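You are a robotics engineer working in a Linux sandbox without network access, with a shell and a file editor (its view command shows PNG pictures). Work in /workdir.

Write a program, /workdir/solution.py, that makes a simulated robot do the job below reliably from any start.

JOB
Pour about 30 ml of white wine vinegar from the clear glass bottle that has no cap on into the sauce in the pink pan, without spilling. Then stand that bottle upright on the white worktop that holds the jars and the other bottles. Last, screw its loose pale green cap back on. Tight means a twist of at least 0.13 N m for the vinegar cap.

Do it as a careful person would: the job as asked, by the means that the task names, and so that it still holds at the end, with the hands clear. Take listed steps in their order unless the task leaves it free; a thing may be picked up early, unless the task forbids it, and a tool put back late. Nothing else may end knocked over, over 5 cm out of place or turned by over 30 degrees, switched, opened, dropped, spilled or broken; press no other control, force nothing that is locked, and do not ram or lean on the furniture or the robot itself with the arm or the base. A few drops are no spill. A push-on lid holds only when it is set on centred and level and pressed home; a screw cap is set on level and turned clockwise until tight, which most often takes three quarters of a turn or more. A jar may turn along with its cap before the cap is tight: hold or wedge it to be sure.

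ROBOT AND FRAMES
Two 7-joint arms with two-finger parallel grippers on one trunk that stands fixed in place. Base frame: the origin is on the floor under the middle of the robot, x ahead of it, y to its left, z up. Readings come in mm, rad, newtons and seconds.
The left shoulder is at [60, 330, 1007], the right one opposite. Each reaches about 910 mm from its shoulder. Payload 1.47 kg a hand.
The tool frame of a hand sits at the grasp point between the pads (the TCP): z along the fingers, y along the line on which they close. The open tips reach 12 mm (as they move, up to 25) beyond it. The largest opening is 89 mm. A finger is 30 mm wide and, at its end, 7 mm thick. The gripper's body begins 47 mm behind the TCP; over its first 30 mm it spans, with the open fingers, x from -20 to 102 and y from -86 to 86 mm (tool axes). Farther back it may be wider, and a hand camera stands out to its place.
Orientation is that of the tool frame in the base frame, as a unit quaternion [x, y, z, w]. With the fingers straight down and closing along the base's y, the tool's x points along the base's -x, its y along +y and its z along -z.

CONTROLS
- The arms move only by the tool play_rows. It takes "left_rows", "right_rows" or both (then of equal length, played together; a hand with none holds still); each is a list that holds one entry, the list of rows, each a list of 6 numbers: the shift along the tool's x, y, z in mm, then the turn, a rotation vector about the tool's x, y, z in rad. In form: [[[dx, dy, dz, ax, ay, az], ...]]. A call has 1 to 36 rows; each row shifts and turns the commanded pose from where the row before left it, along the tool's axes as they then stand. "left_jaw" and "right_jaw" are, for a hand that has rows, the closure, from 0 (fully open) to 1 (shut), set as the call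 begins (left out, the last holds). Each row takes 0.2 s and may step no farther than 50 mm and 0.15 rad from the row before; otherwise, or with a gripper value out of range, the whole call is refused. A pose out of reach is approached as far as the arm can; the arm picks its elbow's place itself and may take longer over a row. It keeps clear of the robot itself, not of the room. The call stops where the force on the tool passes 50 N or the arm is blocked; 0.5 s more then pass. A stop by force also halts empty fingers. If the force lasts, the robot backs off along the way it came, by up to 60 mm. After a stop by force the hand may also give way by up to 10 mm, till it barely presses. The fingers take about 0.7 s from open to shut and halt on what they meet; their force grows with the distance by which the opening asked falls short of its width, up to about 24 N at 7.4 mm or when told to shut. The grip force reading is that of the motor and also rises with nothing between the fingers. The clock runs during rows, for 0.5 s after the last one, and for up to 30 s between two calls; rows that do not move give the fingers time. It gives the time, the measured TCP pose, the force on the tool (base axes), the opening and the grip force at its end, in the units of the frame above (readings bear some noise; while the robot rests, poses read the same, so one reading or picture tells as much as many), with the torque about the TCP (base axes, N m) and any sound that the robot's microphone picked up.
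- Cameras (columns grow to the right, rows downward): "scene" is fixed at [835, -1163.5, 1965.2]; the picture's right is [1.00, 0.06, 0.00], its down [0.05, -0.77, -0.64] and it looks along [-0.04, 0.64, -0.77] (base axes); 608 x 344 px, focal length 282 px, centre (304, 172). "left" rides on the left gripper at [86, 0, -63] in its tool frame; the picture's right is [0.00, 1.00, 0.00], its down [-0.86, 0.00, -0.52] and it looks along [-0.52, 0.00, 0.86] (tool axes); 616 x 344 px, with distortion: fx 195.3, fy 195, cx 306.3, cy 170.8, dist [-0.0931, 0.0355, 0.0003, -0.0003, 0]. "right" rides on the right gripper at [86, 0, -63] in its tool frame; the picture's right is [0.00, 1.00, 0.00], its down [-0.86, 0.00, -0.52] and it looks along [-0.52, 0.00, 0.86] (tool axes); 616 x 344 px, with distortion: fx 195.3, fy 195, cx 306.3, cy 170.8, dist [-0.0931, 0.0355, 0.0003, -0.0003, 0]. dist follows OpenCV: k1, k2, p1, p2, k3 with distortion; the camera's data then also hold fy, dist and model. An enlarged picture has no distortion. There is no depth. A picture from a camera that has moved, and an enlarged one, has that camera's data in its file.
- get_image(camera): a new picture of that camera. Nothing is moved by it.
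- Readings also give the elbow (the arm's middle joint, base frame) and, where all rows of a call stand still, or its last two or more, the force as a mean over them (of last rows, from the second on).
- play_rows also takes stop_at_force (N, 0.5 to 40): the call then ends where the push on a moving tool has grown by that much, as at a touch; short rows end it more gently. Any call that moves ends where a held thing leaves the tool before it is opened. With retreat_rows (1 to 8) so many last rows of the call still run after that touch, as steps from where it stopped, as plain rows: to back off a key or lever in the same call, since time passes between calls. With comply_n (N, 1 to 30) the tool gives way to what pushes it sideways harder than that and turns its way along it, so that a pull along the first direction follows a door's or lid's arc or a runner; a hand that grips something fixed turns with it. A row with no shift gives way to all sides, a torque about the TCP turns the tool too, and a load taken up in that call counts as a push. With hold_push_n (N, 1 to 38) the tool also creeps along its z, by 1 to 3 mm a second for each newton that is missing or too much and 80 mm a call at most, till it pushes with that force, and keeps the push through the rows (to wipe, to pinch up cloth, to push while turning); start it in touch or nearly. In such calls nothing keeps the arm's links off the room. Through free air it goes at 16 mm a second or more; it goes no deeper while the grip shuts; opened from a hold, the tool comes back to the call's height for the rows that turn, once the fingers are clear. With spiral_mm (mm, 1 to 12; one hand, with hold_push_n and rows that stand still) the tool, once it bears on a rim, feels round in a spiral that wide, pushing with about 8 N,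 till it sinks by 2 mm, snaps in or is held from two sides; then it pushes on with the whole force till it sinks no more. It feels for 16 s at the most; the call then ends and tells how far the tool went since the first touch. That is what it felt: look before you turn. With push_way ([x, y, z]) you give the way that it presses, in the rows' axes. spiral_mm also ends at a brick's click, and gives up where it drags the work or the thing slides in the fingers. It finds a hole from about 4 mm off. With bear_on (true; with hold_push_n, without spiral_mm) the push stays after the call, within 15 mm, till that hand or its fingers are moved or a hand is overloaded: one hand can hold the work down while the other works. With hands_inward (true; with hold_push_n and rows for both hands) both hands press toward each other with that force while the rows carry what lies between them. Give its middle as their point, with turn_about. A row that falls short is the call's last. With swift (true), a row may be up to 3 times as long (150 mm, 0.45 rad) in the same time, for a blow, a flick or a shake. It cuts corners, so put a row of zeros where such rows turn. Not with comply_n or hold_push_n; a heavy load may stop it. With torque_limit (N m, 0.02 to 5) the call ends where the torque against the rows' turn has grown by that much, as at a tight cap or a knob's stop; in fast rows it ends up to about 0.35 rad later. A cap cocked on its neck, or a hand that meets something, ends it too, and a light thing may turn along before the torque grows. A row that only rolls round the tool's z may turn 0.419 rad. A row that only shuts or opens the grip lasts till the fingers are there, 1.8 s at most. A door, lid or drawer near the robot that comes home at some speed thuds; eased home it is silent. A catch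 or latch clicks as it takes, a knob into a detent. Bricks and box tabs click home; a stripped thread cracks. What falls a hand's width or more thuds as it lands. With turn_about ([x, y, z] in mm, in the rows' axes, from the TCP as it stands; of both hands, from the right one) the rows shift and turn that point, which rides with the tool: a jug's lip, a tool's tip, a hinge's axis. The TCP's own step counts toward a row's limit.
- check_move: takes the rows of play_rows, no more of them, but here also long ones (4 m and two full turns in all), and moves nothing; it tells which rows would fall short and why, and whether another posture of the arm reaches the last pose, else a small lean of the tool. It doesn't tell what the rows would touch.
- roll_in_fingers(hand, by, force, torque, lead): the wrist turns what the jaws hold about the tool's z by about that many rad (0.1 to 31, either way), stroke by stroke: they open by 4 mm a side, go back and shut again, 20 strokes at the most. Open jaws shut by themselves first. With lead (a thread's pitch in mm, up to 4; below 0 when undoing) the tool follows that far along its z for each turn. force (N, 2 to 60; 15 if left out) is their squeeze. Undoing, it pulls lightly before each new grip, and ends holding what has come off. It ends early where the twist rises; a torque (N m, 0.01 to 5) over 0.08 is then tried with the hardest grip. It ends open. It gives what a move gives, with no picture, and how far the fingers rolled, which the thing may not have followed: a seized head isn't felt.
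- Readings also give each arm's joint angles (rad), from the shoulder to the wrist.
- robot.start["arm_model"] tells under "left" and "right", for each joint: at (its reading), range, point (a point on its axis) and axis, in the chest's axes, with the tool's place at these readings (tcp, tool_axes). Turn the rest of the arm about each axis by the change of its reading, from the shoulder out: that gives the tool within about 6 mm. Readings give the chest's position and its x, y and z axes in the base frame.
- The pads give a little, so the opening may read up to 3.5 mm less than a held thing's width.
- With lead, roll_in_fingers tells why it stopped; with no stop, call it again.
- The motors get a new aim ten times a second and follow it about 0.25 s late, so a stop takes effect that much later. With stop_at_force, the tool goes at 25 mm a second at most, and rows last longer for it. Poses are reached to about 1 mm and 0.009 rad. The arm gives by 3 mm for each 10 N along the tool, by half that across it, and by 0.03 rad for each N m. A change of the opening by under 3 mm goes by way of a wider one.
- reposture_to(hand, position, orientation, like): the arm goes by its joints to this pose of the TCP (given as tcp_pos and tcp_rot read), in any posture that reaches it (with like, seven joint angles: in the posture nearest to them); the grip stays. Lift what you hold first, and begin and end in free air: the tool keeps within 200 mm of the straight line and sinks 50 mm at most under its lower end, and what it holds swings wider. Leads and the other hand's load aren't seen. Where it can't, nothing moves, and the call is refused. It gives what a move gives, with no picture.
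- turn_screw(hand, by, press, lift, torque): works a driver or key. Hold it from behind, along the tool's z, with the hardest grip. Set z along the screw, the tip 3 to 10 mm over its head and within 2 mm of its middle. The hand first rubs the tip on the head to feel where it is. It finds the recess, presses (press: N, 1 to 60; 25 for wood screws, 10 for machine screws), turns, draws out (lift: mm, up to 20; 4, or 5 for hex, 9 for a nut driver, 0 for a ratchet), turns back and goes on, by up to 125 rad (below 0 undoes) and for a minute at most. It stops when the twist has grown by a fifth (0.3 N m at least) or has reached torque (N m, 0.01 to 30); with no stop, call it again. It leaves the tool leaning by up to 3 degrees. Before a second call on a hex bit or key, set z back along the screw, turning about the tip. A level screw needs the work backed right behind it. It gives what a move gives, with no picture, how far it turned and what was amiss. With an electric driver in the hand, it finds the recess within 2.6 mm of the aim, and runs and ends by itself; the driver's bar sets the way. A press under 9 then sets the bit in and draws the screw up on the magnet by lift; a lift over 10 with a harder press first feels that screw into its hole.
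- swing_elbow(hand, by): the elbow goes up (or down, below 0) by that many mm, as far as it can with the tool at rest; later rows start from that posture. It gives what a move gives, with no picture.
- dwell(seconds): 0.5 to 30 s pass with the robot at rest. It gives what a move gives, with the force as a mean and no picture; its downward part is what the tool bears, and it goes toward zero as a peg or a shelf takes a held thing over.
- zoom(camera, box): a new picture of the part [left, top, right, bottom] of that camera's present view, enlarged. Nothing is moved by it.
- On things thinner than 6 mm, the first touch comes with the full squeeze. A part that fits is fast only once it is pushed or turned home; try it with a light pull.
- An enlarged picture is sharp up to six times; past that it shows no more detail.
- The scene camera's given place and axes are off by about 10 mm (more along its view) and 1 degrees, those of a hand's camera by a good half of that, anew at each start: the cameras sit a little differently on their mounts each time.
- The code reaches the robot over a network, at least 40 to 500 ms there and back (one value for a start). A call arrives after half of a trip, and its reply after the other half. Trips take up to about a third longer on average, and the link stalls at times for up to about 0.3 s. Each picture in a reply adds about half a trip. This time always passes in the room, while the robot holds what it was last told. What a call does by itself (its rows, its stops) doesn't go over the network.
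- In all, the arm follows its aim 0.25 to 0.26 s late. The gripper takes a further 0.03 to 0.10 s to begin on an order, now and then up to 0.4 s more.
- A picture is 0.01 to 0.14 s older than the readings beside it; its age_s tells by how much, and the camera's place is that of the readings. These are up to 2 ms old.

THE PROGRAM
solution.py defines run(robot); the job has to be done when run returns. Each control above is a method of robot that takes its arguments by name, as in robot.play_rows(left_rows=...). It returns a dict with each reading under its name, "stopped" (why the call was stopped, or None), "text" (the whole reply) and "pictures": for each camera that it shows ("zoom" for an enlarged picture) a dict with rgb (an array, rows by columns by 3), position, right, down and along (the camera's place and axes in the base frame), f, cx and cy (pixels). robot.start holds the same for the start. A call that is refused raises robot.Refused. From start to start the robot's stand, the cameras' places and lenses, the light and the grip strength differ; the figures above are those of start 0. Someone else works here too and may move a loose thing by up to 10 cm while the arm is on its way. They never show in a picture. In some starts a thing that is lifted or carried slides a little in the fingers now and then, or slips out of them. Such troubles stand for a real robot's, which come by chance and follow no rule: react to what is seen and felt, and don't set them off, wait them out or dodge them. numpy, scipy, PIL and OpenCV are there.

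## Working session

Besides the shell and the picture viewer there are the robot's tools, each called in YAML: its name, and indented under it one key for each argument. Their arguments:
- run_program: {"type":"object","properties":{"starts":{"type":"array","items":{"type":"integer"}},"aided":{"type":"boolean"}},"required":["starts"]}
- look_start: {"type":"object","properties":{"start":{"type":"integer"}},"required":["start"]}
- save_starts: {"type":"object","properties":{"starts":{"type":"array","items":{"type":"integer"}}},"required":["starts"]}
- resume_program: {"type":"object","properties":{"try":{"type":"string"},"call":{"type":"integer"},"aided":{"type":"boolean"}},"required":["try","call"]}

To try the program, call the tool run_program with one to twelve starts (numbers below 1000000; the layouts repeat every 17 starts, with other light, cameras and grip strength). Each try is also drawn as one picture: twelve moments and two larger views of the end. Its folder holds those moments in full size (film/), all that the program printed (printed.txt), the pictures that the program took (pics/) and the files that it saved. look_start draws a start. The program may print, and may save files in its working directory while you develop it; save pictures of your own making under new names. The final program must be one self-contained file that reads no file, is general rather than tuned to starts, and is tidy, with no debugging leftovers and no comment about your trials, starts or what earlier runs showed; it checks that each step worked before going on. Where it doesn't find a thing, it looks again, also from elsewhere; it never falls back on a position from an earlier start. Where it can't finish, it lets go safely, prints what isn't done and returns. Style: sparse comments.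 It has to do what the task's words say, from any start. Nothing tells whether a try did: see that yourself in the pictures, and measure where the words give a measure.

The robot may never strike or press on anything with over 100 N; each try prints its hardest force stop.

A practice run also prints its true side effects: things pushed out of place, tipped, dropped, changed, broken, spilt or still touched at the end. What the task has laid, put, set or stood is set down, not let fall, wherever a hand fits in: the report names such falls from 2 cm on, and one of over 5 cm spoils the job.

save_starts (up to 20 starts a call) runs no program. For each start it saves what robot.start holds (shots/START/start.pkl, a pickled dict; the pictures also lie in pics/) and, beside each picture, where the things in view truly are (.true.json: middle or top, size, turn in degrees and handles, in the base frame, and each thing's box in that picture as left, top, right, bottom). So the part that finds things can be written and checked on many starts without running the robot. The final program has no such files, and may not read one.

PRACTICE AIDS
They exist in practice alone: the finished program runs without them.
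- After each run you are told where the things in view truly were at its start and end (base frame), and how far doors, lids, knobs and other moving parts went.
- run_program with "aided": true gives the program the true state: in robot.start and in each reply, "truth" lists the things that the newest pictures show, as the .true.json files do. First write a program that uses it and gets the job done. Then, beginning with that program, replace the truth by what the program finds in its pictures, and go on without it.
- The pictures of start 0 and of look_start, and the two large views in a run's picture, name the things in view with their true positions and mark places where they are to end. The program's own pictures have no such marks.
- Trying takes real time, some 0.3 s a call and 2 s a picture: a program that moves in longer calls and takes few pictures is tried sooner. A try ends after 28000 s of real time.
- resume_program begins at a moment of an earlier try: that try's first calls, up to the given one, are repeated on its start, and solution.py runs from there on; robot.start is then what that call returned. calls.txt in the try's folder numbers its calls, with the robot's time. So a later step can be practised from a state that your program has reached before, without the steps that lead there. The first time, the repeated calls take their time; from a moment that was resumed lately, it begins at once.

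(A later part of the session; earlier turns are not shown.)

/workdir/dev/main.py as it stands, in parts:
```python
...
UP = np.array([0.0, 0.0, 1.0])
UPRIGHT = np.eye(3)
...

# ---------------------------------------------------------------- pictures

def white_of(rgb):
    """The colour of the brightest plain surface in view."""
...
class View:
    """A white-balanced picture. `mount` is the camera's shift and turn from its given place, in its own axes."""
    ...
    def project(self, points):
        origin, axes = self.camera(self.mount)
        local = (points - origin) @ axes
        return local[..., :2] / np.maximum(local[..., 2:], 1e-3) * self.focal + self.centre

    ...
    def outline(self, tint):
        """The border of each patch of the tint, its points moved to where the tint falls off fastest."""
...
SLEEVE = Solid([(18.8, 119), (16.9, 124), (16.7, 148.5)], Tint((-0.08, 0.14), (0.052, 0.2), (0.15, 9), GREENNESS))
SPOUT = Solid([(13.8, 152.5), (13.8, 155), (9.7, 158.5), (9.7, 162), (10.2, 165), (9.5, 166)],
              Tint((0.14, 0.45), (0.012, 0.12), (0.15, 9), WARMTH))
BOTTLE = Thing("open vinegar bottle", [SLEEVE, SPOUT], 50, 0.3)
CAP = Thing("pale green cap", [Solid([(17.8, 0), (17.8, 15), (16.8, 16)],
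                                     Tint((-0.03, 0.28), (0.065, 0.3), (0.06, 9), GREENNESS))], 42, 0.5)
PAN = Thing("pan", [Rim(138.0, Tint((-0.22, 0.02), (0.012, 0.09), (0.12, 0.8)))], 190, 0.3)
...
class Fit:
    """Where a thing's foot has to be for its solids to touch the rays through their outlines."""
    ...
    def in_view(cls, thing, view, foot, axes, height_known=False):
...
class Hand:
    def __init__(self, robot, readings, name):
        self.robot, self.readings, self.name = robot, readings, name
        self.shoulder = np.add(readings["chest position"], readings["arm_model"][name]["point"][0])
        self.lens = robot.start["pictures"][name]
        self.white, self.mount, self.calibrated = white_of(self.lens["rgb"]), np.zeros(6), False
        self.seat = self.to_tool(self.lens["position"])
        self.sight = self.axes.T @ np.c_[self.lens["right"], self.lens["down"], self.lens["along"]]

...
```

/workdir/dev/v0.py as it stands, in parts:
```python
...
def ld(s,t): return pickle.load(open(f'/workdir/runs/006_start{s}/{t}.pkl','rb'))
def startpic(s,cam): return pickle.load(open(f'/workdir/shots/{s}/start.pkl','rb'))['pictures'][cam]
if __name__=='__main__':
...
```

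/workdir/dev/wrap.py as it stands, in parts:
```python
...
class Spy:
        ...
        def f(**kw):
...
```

View /workdir/pics/m.png

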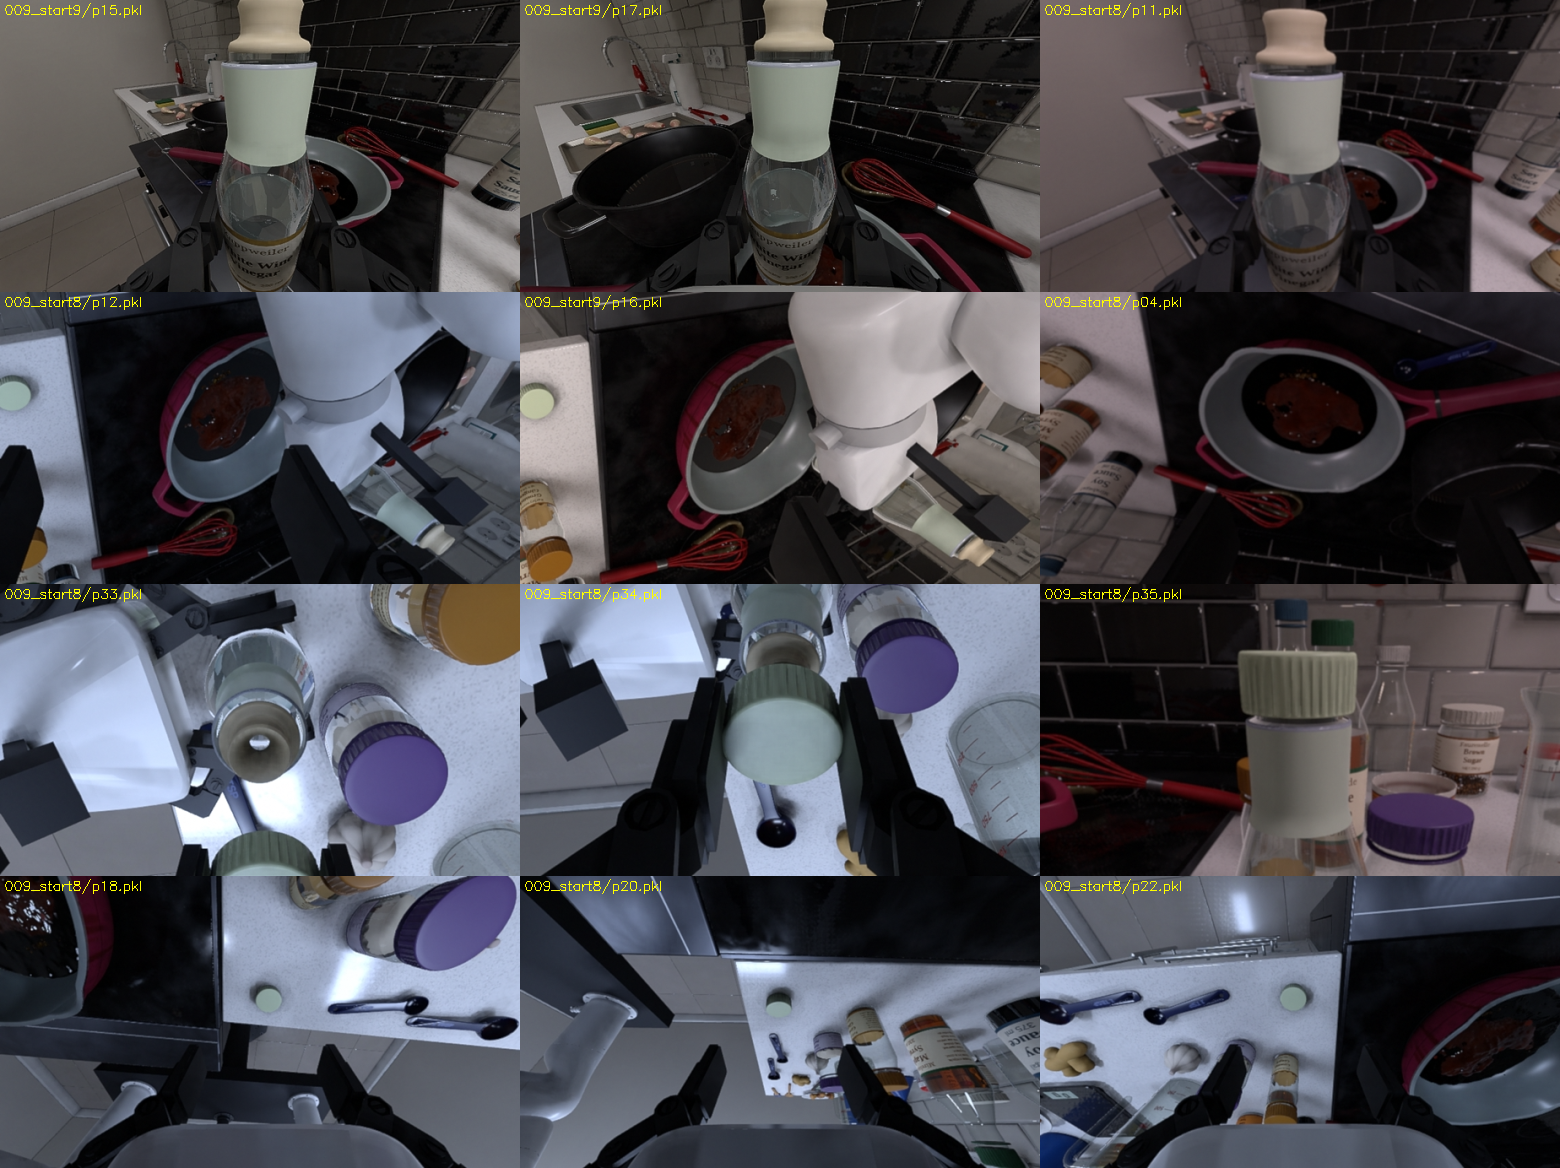

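```bash
cd /workdir; cat > dev/ov.py <<'EOF'
import sys,pickle,cv2,numpy as np
sys.path.insert(0,'/workdir/dev')
import main as M
def load(f):
    p=pickle.load(open(f if f.endswith('pkl') else '/workdir/runs/'+f+'.pkl','rb')); return p,M.View(p,p['white'],p['mount'])
def draw(f,tints):
    p,v=load(f); im=np.ascontiguousarray(np.clip(v.img*220,0,255).astype(np.uint8)[:,:,::-1])
    for t,c in zip(tints,[(0,0,255),(255,0,0),(0,255,255)]):
        for b in v.outline(t):
            for x,y in b: cv2.circle(im,(int(round(x)),int(round(y))),0,c,-1)
    cv2.putText(im,f[-22:],(4,14),0,.45,(0,255,255),1)
    return im
def save(ims,cols=3,s=.85):
    while len(ims)%cols: ims.append(np.zeros_like(ims[0]))
    cv2.imwrite('/workdir/pics/m.png',cv2.resize(np.vstack([np.hstack(ims[i:i+cols]) for i in range(0,len(ims),cols)]),None,fx=s,fy=s,interpolation=cv2.INTER_AREA))
if __name__=='__main__':
    T={'b':[M.SLEEVE.tint,M.SPOUT.tint],'c':[M.CAP.solids[0].tint],'p':[M.PAN.solids[0].tint],'w':[M.WORKTOP]}
    save([draw(a[2:],T[a[0]]) for a in sys.argv[1:]])
EOF
rm -f pics/m.png; python3 dev/ov.py b:009_start9/p15 b:009_start9/p17 b:009_start8/p33 p:009_start8/p12 p:009_start9/p16 c:009_start8/p35; python3 - <<'EOF'
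import sys; sys.path.insert(0,'dev')
from ov import *
np.set_printoptions(precision=3,suppress=True,linewidth=200)
p,v=load('009_start9/p15'); print(p['white'])
for y in (90,130,180):
    print(np.array([[c[y,x] for x in range(268,376,8)] for c in v.channels]))
EOF
```

```text
[231.465 226.696 228.482]
[[0.039 0.04  0.024 0.024 0.021 0.015 0.016 0.014 0.01  0.016 0.02  0.018 0.02  0.018]
 [0.082 0.085 0.08  0.084 0.078 0.078 0.08  0.076 0.072 0.077 0.076 0.079 0.08  0.073]
 [0.442 0.485 0.543 0.59  0.62  0.638 0.652 0.667 0.678 0.689 0.7   0.697 0.689 0.538]]
[[ 0.039  0.033  0.022  0.02   0.02   0.017  0.017  0.011  0.014  0.013  0.014  0.016  0.023 -0.024]
 [ 0.065  0.082  0.08   0.079  0.08   0.077  0.077  0.075  0.075  0.079  0.076  0.078  0.073 -0.   ]
 [ 0.428  0.468  0.525  0.576  0.615  0.642  0.657  0.672  0.682  0.69   0.692  0.688  0.639  0.01 ]]
[[ 0.049  0.027  0.02   0.023  0.012  0.014  0.015  0.016  0.015  0.016  0.017  0.022 -0.049 -0.063]
 [ 0.039  0.085  0.079  0.082  0.078  0.078  0.075  0.078  0.077  0.074  0.076  0.077  0.03   0.017]
 [ 0.365  0.561  0.584  0.612  0.631  0.642  0.647  0.657  0.661  0.679  0.686  0.673  0.457  0.513]]
```

View /workdir/pics/m.png

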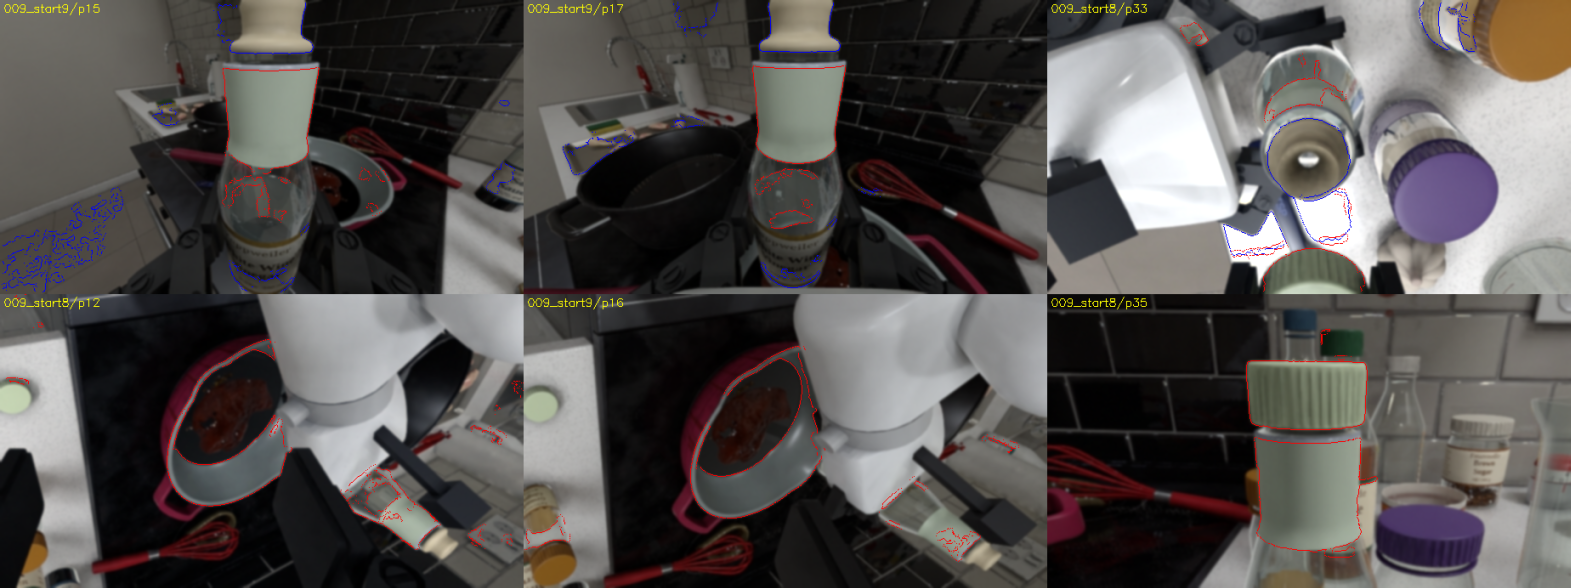

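```bash
cd /workdir; cat > dev/t2.py <<'EOF'
import sys; sys.path.insert(0,'/workdir/dev')
from ov import *
from main import *
np.set_printoptions(precision=2,suppress=True,linewidth=200)
ims=[]
for f in ['009_start9/p15','009_start9/p17','009_start8/p11']:
    p,v=load(f); r=p['reading']; R=Rotation.from_quat(r['left_tcp_rot']).as_matrix(); P=np.array(r['left_tcp_pos'])
    T=[t for t in p['truth'] if t['name']=='vinegar bottle'][0]; foot=np.array(T['centre'])-83*UP
    print(f,p['f'],p['cx'],p['cy'],p['mount'],R.T@(foot-P), R[:,[1,2,0]][:,2], R.T@(np.array(p['position'])-P))
    for ax in (R[:,[1,2,0]],UPRIGHT):
      for g in ([-68,0,0],[-66,0,4],[-60,0,0]):
        F=Fit.in_view(BOTTLE,v,P+R@g,ax); print('  ',g,R.T@(F.foot-P),round(F.support,2))
    im=draw(f,[SLEEVE.tint,SPOUT.tint])
    for prof in ([(18.8, 119), (16.9, 124), (16.7, 148.5)],[(13.8, 152.5), (13.8, 155), (9.7, 158.5), (9.7, 162), (10.2, 165), (9.5, 166)]):
        for rr,z in prof:
            a=np.linspace(0,6.28,80); q=v.project(foot+np.c_[rr*np.cos(a),rr*np.sin(a),0*a+z])
            for x,y in q: cv2.circle(im,(int(x),int(y)),0,(0,255,255),-1)
    ims.append(im[:250,200:440])
save(ims,3,2)
EOF
rm -f pics/m.png; python3 dev/t2.py
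```

```text
009_start9/p15 191.2 300.5 177.0 [-5.57 -1.98  0.65 -0.02 -0.   -0.  ] [-66.    -0.42   1.05] [-0.01  0.    1.  ] [ 86.85  -0.42 -62.87]
   [-68, 0, 0] [-65.22  -5.01  -7.25] 0.42
   [-66, 0, 4] [-65.3   -3.73  -3.57] 0.39
   [-60, 0, 0] [-65.31  -3.75  -3.6 ] 0.39
   [-68, 0, 0] [-65.21  -5.92  -7.87] 0.42
   [-66, 0, 4] [-65.33  -4.49  -3.89] 0.4
   [-60, 0, 0] [-65.45  -3.12   0.36] 0.49
009_start9/p17 185.8 306.5 172.0 [-5.57 -1.98  0.65 -0.02 -0.   -0.  ] [-66.59  -0.31   2.09] [ 0.01 -0.    1.  ] [ 86.74  -0.86 -62.71]
   [-68, 0, 0] [-65.6   -1.61   4.92] 0.6
   [-66, 0, 4] [-65.6   -1.61   4.92] 0.6
   [-60, 0, 0] [-65.59  -1.61   4.91] 0.6
   [-68, 0, 0] [-65.55  -0.74   5.44] 0.59
   [-66, 0, 4] [-65.53  -0.75   5.51] 0.59
   [-60, 0, 0] [-65.53  -0.74   5.58] 0.59
009_start8/p11 202.1 325.5 187.3 [ 6.89 -1.02 -2.71 -0.01  0.01 -0.  ] [-66.8    0.18   1.89] [0. 0. 1.] [ 86.93  -0.87 -63.84]
   [-68, 0, 0] [-66.94   0.03   3.43] 0.71
   [-66, 0, 4] [-66.94   0.03   3.43] 0.71
   [-60, 0, 0] [-66.94   0.03   3.43] 0.71
   [-68, 0, 0] [-67.02   0.18   3.5 ] 0.76
   [-66, 0, 4] [-67.02   0.18   3.5 ] 0.76
   [-60, 0, 0] [-67.02   0.18   3.5 ] 0.76
```

View /workdir/pics/m.png

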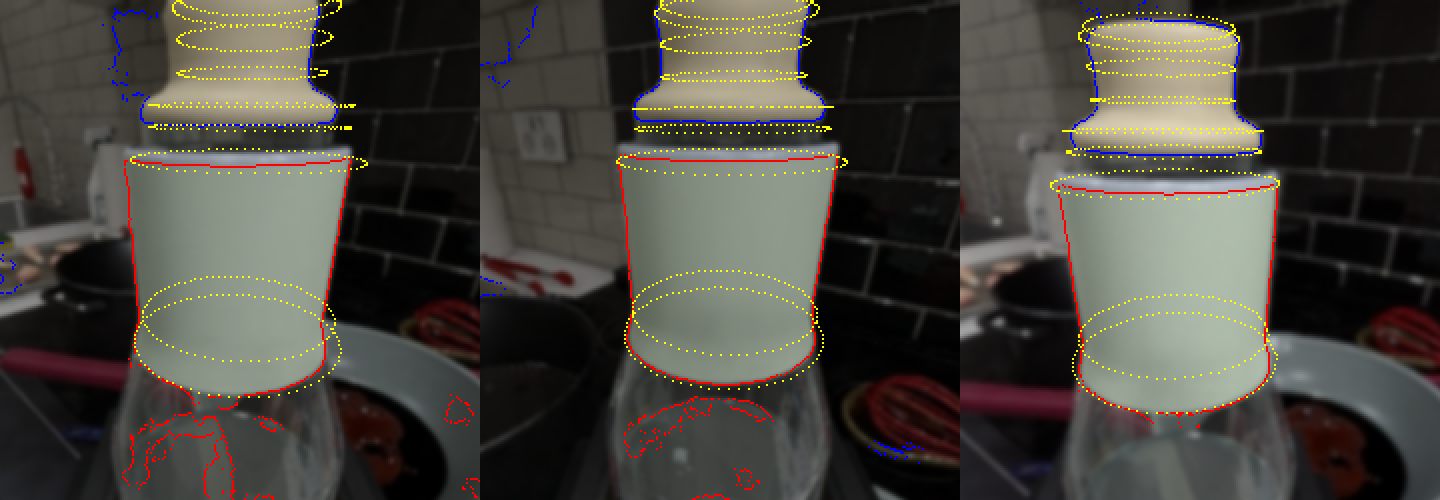

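```bash
cd /workdir; cat > solution.py <<'EOF'
import numpy as np
from scipy.spatial.transform import Rotation as R
def run(robot):
    r=robot.start
    def pose(r): return np.array(r['right_tcp_pos']),R.from_quat(r['right_tcp_rot'])
    for step,n,rows in ((6,3,4),(1,6,2),(.5,6,2),(.25,8,2),(.1,8,2),(.25,6,1)):
        out=[]
        for i in range(n):
            p0,q0=pose(r)
            r=robot.play_rows(right_rows=[[[0,0,0,0,0,float(np.radians(step))/rows]]*rows])
            p1,q1=pose(r); out.append((round(float(np.degrees((q0.inv()*q1).as_rotvec()[2])),2),round(float(np.linalg.norm(p1-p0)),1)))
        print(step,rows,out)
    import json
    print(json.dumps(robot.start['arm_model']['right']))
EOF
```

```text
(no output)
```

run_program:
  starts: [5]

```text
start 5: the program ran to its end; ended at 35 s after 37 calls; force stops 0; side effects: none; picture: runs/010_start5/film.png
truly, at the start (base frame, mm): vinegar bottle middle [442.0, 122.0, 998.0], turned -59.0 degrees; saute pan middle [617.0, 267.0, 950.0], turned -139.0 degrees; second worktop top [838.0, -483.0, 910.0], turned -90.0 degrees; measuring spoon middle [531.0, 339.0, 918.0], turned -55.0 degrees; rear right burner knob middle [421.0, 145.0, 838.0], turned to 0.0 degrees (shut 0.0, open 160.0); front right burner knob middle [421.0, 40.0, 838.0], turned to 0.0 degrees (shut 0.0, open 160.0)
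truly, at the end (base frame, mm): vinegar bottle middle [442.0, 122.0, 998.0], turned -59.0 degrees; saute pan middle [617.0, 267.0, 950.0], turned -139.0 degrees; second worktop top [838.0, -483.0, 910.0], turned -90.0 degrees; measuring spoon middle [531.0, 339.0, 918.0], turned -55.0 degrees; rear right burner knob middle [421.0, 145.0, 838.0], turned to 0.0 degrees (shut 0.0, open 160.0); front right burner knob middle [421.0, 40.0, 838.0], turned to 0.0 degrees (shut 0.0, open 160.0)
truly, parts that move: rear right burner knob turns from 0 (shut) to 160 (open) degrees: 0 at the start, 0 to 0 on the way, 0 at the end; front right burner knob turns from 0 (shut) to 160 (open) degrees: 0 at the start, 0 to 0 on the way, 0 at the end
6 4 [(5.96, 0.3), (5.97, 0.3), (6.01, 0.2)]
1 2 [(0.81, 0.0), (1.06, 0.4), (1.06, 0.1), (1.03, 1.1), (0.94, 0.4), (1.17, 0.0)]
0.5 2 [(0.47, 0.0), (0.47, 1.1), (0.58, 0.2), (0.47, 1.3), (0.47, 1.7), (0.47, 1.8)]
0.25 2 [(0.0, 0.2), (0.58, 0.0), (0.0, 1.3), (0.47, 1.1), (0.0, 0.1), (0.47, 0.0), (0.0, 1.4), (0.47, 1.0)]
0.1 2 [(0.0, 0.2), (0.0, 1.2), (0.0, 0.2), (0.58, 1.1), (-0.0, 0.1), (0.0, 1.1), (0.0, 0.1), (-0.0, 1.7)]
0.25 1 [(0.47, 1.6), (-0.0, 1.8), (0.47, 0.2), (0.0, 0.1), (0.47, 0.9), (0.0, 0.1)]
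{"at": [0.68591, -0.22742, 0.03002, 1.27182, 0.00785, 2.09701, -2.42234], "range": [[-3.05433, 3.05433], [-2.02458, 2.05949], [-3.05433, 3.05433], [-0.05236, 3.15905], [-3.05433, 3.05433], [-1.65806, 3.10669], [-3.05433, 3.05433]], "point": [[60.0, -330.0, 0.0], [60.0, -330.0, 0.0], [8.9, -371.8, 285.5], [47.4, -338.2, 297.3], [240.6, -168.4, 536.4], [240.6, -168.4, 536.4], [297.8, -118.3, 439.4]], "axis": [[0.0, 0.0, 1.0], [-0.6334, 0.7738, 0.0], [-0.1745, -0.1428, 0.9742], [-0.6557, 0.755, -0.0068], [0.6506, 0.5695, 0.5024], [-0.6587, 0.7524, 0.0], [0.0001, 0.0, -1.0]], "slides": [false, false, false, false, false, false, false], "tcp": [297.8, -118.3, 289.6], "tool_axes": [[-1.0, 0.0002, -0.0001], [0.0002, 1.0, 0.0], [0.0001, 0.0, -1.0]]}
```

save_starts:
  starts: [17,18,19,20,21,22,23,24,25,26,27,28,29,30,31,32,33,34,35,36]

```text
shots/17: start.pkl, pics/000_scene.true.json, pics/000_right.true.json, pics/000_left.true.json
shots/18: start.pkl, pics/000_scene.true.json, pics/000_right.true.json, pics/000_left.true.json
shots/19: start.pkl, pics/000_scene.true.json, pics/000_right.true.json, pics/000_left.true.json
shots/20: start.pkl, pics/000_scene.true.json, pics/000_right.true.json, pics/000_left.true.json
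shots/21: start.pkl, pics/000_scene.true.json, pics/000_right.true.json, pics/000_left.true.json
shots/22: start.pkl, pics/000_scene.true.json, pics/000_right.true.json, pics/000_left.true.json
shots/23: start.pkl, pics/000_scene.true.json, pics/000_right.true.json, pics/000_left.true.json
shots/24: start.pkl, pics/000_scene.true.json, pics/000_right.true.json, pics/000_left.true.json
shots/25: start.pkl, pics/000_scene.true.json, pics/000_right.true.json, pics/000_left.true.json
shots/26: start.pkl, pics/000_scene.true.json, pics/000_right.true.json, pics/000_left.true.json
shots/27: start.pkl, pics/000_scene.true.json, pics/000_right.true.json, pics/000_left.true.json
shots/28: start.pkl, pics/000_scene.true.json, pics/000_right.true.json, pics/000_left.true.json
shots/29: start.pkl, pics/000_scene.true.json, pics/000_right.true.json, pics/000_left.true.json
shots/30: start.pkl, pics/000_scene.true.json, pics/000_right.true.json, pics/000_left.true.json
shots/31: start.pkl, pics/000_scene.true.json, pics/000_right.true.json, pics/000_left.true.json
shots/32: start.pkl, pics/000_scene.true.json, pics/000_right.true.json, pics/000_left.true.json
shots/33: start.pkl, pics/000_scene.true.json, pics/000_right.true.json, pics/000_left.true.json
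shots/34: start.pkl, pics/000_scene.true.json, pics/000_right.true.json, pics/000_left.true.json
shots/35: start.pkl, pics/000_scene.true.json, pics/000_right.true.json, pics/000_left.true.json
shots/36: start.pkl, pics/000_scene.true.json, pics/000_right.true.json, pics/000_left.true.json
```

```bash
cd /workdir; cat > dev/t3.py <<'EOF'
import sys,pickle; sys.path.insert(0,'/workdir/dev')
from main import *
np.set_printoptions(precision=2,suppress=True,linewidth=200)
ims=[]
for s in range(37):
    S=pickle.load(open(f'/workdir/shots/{s}/start.pkl','rb'))
    o=[]
    for c in('left','right'):
        p=S['pictures'][c]; w=white_of(p['rgb'])
        o.append(f"{np.array(S[c+'_tcp_pos']).round()} w {w.round()} {np.log([w[0]/w[2],w[1]/np.sqrt(w[0]*w[2])])}")
        if s>=17:
            im=cv2.resize(np.clip(p['rgb']/w*220,0,255).astype(np.uint8)[:,:,::-1],(308,172),interpolation=cv2.INTER_AREA); cv2.putText(im,f'{s}{c[0]}',(4,14),0,.45,(0,255,255),1); ims.append(im)
    if s>=17 or s<3: print(s,*o,np.round(S['chest position']))
cv2.imwrite('/workdir/pics/m.png',np.vstack([np.hstack(ims[i:i+5]) for i in range(0,40,5)]))
EOF
rm -f pics/m.png; python3 dev/t3.py
```

```text
0 [ 271.  171. 1291.] w [196. 204. 221.] [-0.12 -0.02] [ 381.  -90. 1193.] w [192. 198. 217.] [-0.13 -0.03] [   0.   -0. 1007.]
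1 [ 324.  220. 1270.] w [220. 223. 229.] [-0.04 -0.01] [ 389.  -44. 1193.] w [210. 204. 206.] [ 0.02 -0.02] [  -0.    0. 1007.]
2 [ 334.  205. 1279.] w [179. 203. 232.] [-0.26 -0.  ] [ 364. -143. 1193.] w [212. 217. 235.] [-0.1  -0.03] [  -0.    0. 1007.]
17 [ 255.  194. 1310.] w [199. 199. 207.] [-0.04 -0.02] [ 309.  -85. 1278.] w [210. 204. 207.] [ 0.01 -0.02] [  -0.    0. 1007.]
18 [ 278.  159. 1292.] w [211. 206. 209.] [ 0.01 -0.02] [ 317.  -47. 1267.] w [171. 171. 174.] [-0.02 -0.01] [  -0.    0. 1007.]
19 [ 333.  205. 1232.] w [233. 225. 225.] [ 0.03 -0.02] [ 364. -144. 1224.] w [235. 226. 226.] [ 0.04 -0.02] [  -0.   -0. 1007.]
20 [ 269.  174. 1306.] w [209. 205. 211.] [-0.01 -0.02] [ 316.  -53. 1254.] w [238. 226. 227.] [ 0.05 -0.03] [   0.    0. 1007.]
21 [ 323.  222. 1233.] w [219. 210. 207.] [ 0.06 -0.01] [ 381.  -91. 1193.] w [218. 216. 221.] [-0.01 -0.02] [   0.    0. 1007.]
22 [ 284.  147. 1278.] w [245. 241. 245.] [ 0.   -0.02] [ 296. -121. 1262.] w [207. 207. 214.] [-0.03 -0.02] [   0.    0. 1007.]
23 [ 304.  246. 1218.] w [237. 205. 195.] [ 0.2  -0.05] [ 316.  -57. 1225.] w [230. 223. 226.] [ 0.02 -0.02] [  -0.    0. 1007.]
24 [ 323.  222. 1232.] w [213. 210. 219.] [-0.03 -0.03] [ 378. -104. 1193.] w [232. 231. 245.] [-0.06 -0.03] [  -0.    0. 1007.]
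25 [ 265.  180. 1308.] w [184. 173. 169.] [ 0.09 -0.02] [ 304. -100. 1260.] w [224. 208. 201.] [ 0.11 -0.02] [  -0.   -0. 1007.]
26 [ 316.  231. 1290.] w [212. 216. 230.] [-0.08 -0.02] [ 384.  -76. 1217.] w [193. 196. 209.] [-0.08 -0.02] [  -0.   -0. 1007.]
27 [ 319.  227. 1281.] w [210. 204. 199.] [ 0.05 -0.  ] [ 387.  -61. 1193.] w [206. 204. 201.] [ 0.03 -0.  ] [   0.    0. 1007.]
28 [ 327.  216. 1221.] w [181. 183. 192.] [-0.06 -0.02] [ 300. -112. 1277.] w [196. 199. 209.] [-0.06 -0.01] [   0.    0. 1007.]
29 [ 290.  136. 1302.] w [186. 184. 192.] [-0.04 -0.03] [ 309.  -83. 1266.] w [218. 213. 218.] [-0.   -0.02] [  -0.    0. 1007.]
30 [ 289.  138. 1274.] w [230. 212. 210.] [ 0.09 -0.04] [ 312.  -73. 1290.] w [208. 202. 211.] [-0.01 -0.04] [  -0.   -0. 1007.]
31 [ 344.  188. 1272.] w [208. 206. 210.] [-0.01 -0.01] [ 313.  -67. 1258.] w [200. 192. 193.] [ 0.03 -0.03] [   0.    0. 1007.]
32 [ 282.  152. 1316.] w [211. 206. 208.] [ 0.01 -0.01] [ 368. -134. 1193.] w [201. 200. 205.] [-0.02 -0.02] [  -0.   -0. 1007.]
33 [ 336.  200. 1234.] w [183. 178. 180.] [ 0.01 -0.02] [ 383.  -80. 1193.] w [198. 190. 192.] [ 0.03 -0.03] [  -0.   -0. 1007.]
34 [ 267.  177. 1315.] w [179. 197. 225.] [-0.23 -0.02] [ 318.  -38. 1245.] w [189. 201. 222.] [-0.16 -0.02] [  -0.   -0. 1007.]
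35 [ 298.  253. 1257.] w [213. 220. 237.] [-0.11 -0.02] [ 382.  -85. 1193.] w [226. 229. 241.] [-0.07 -0.02] [   0.    0. 1007.]
36 [ 334.  205. 1270.] w [180. 177. 186.] [-0.03 -0.03] [ 379.  -98. 1193.] w [203. 204. 210.] [-0.04 -0.01] [   0.    0. 1007.]
```

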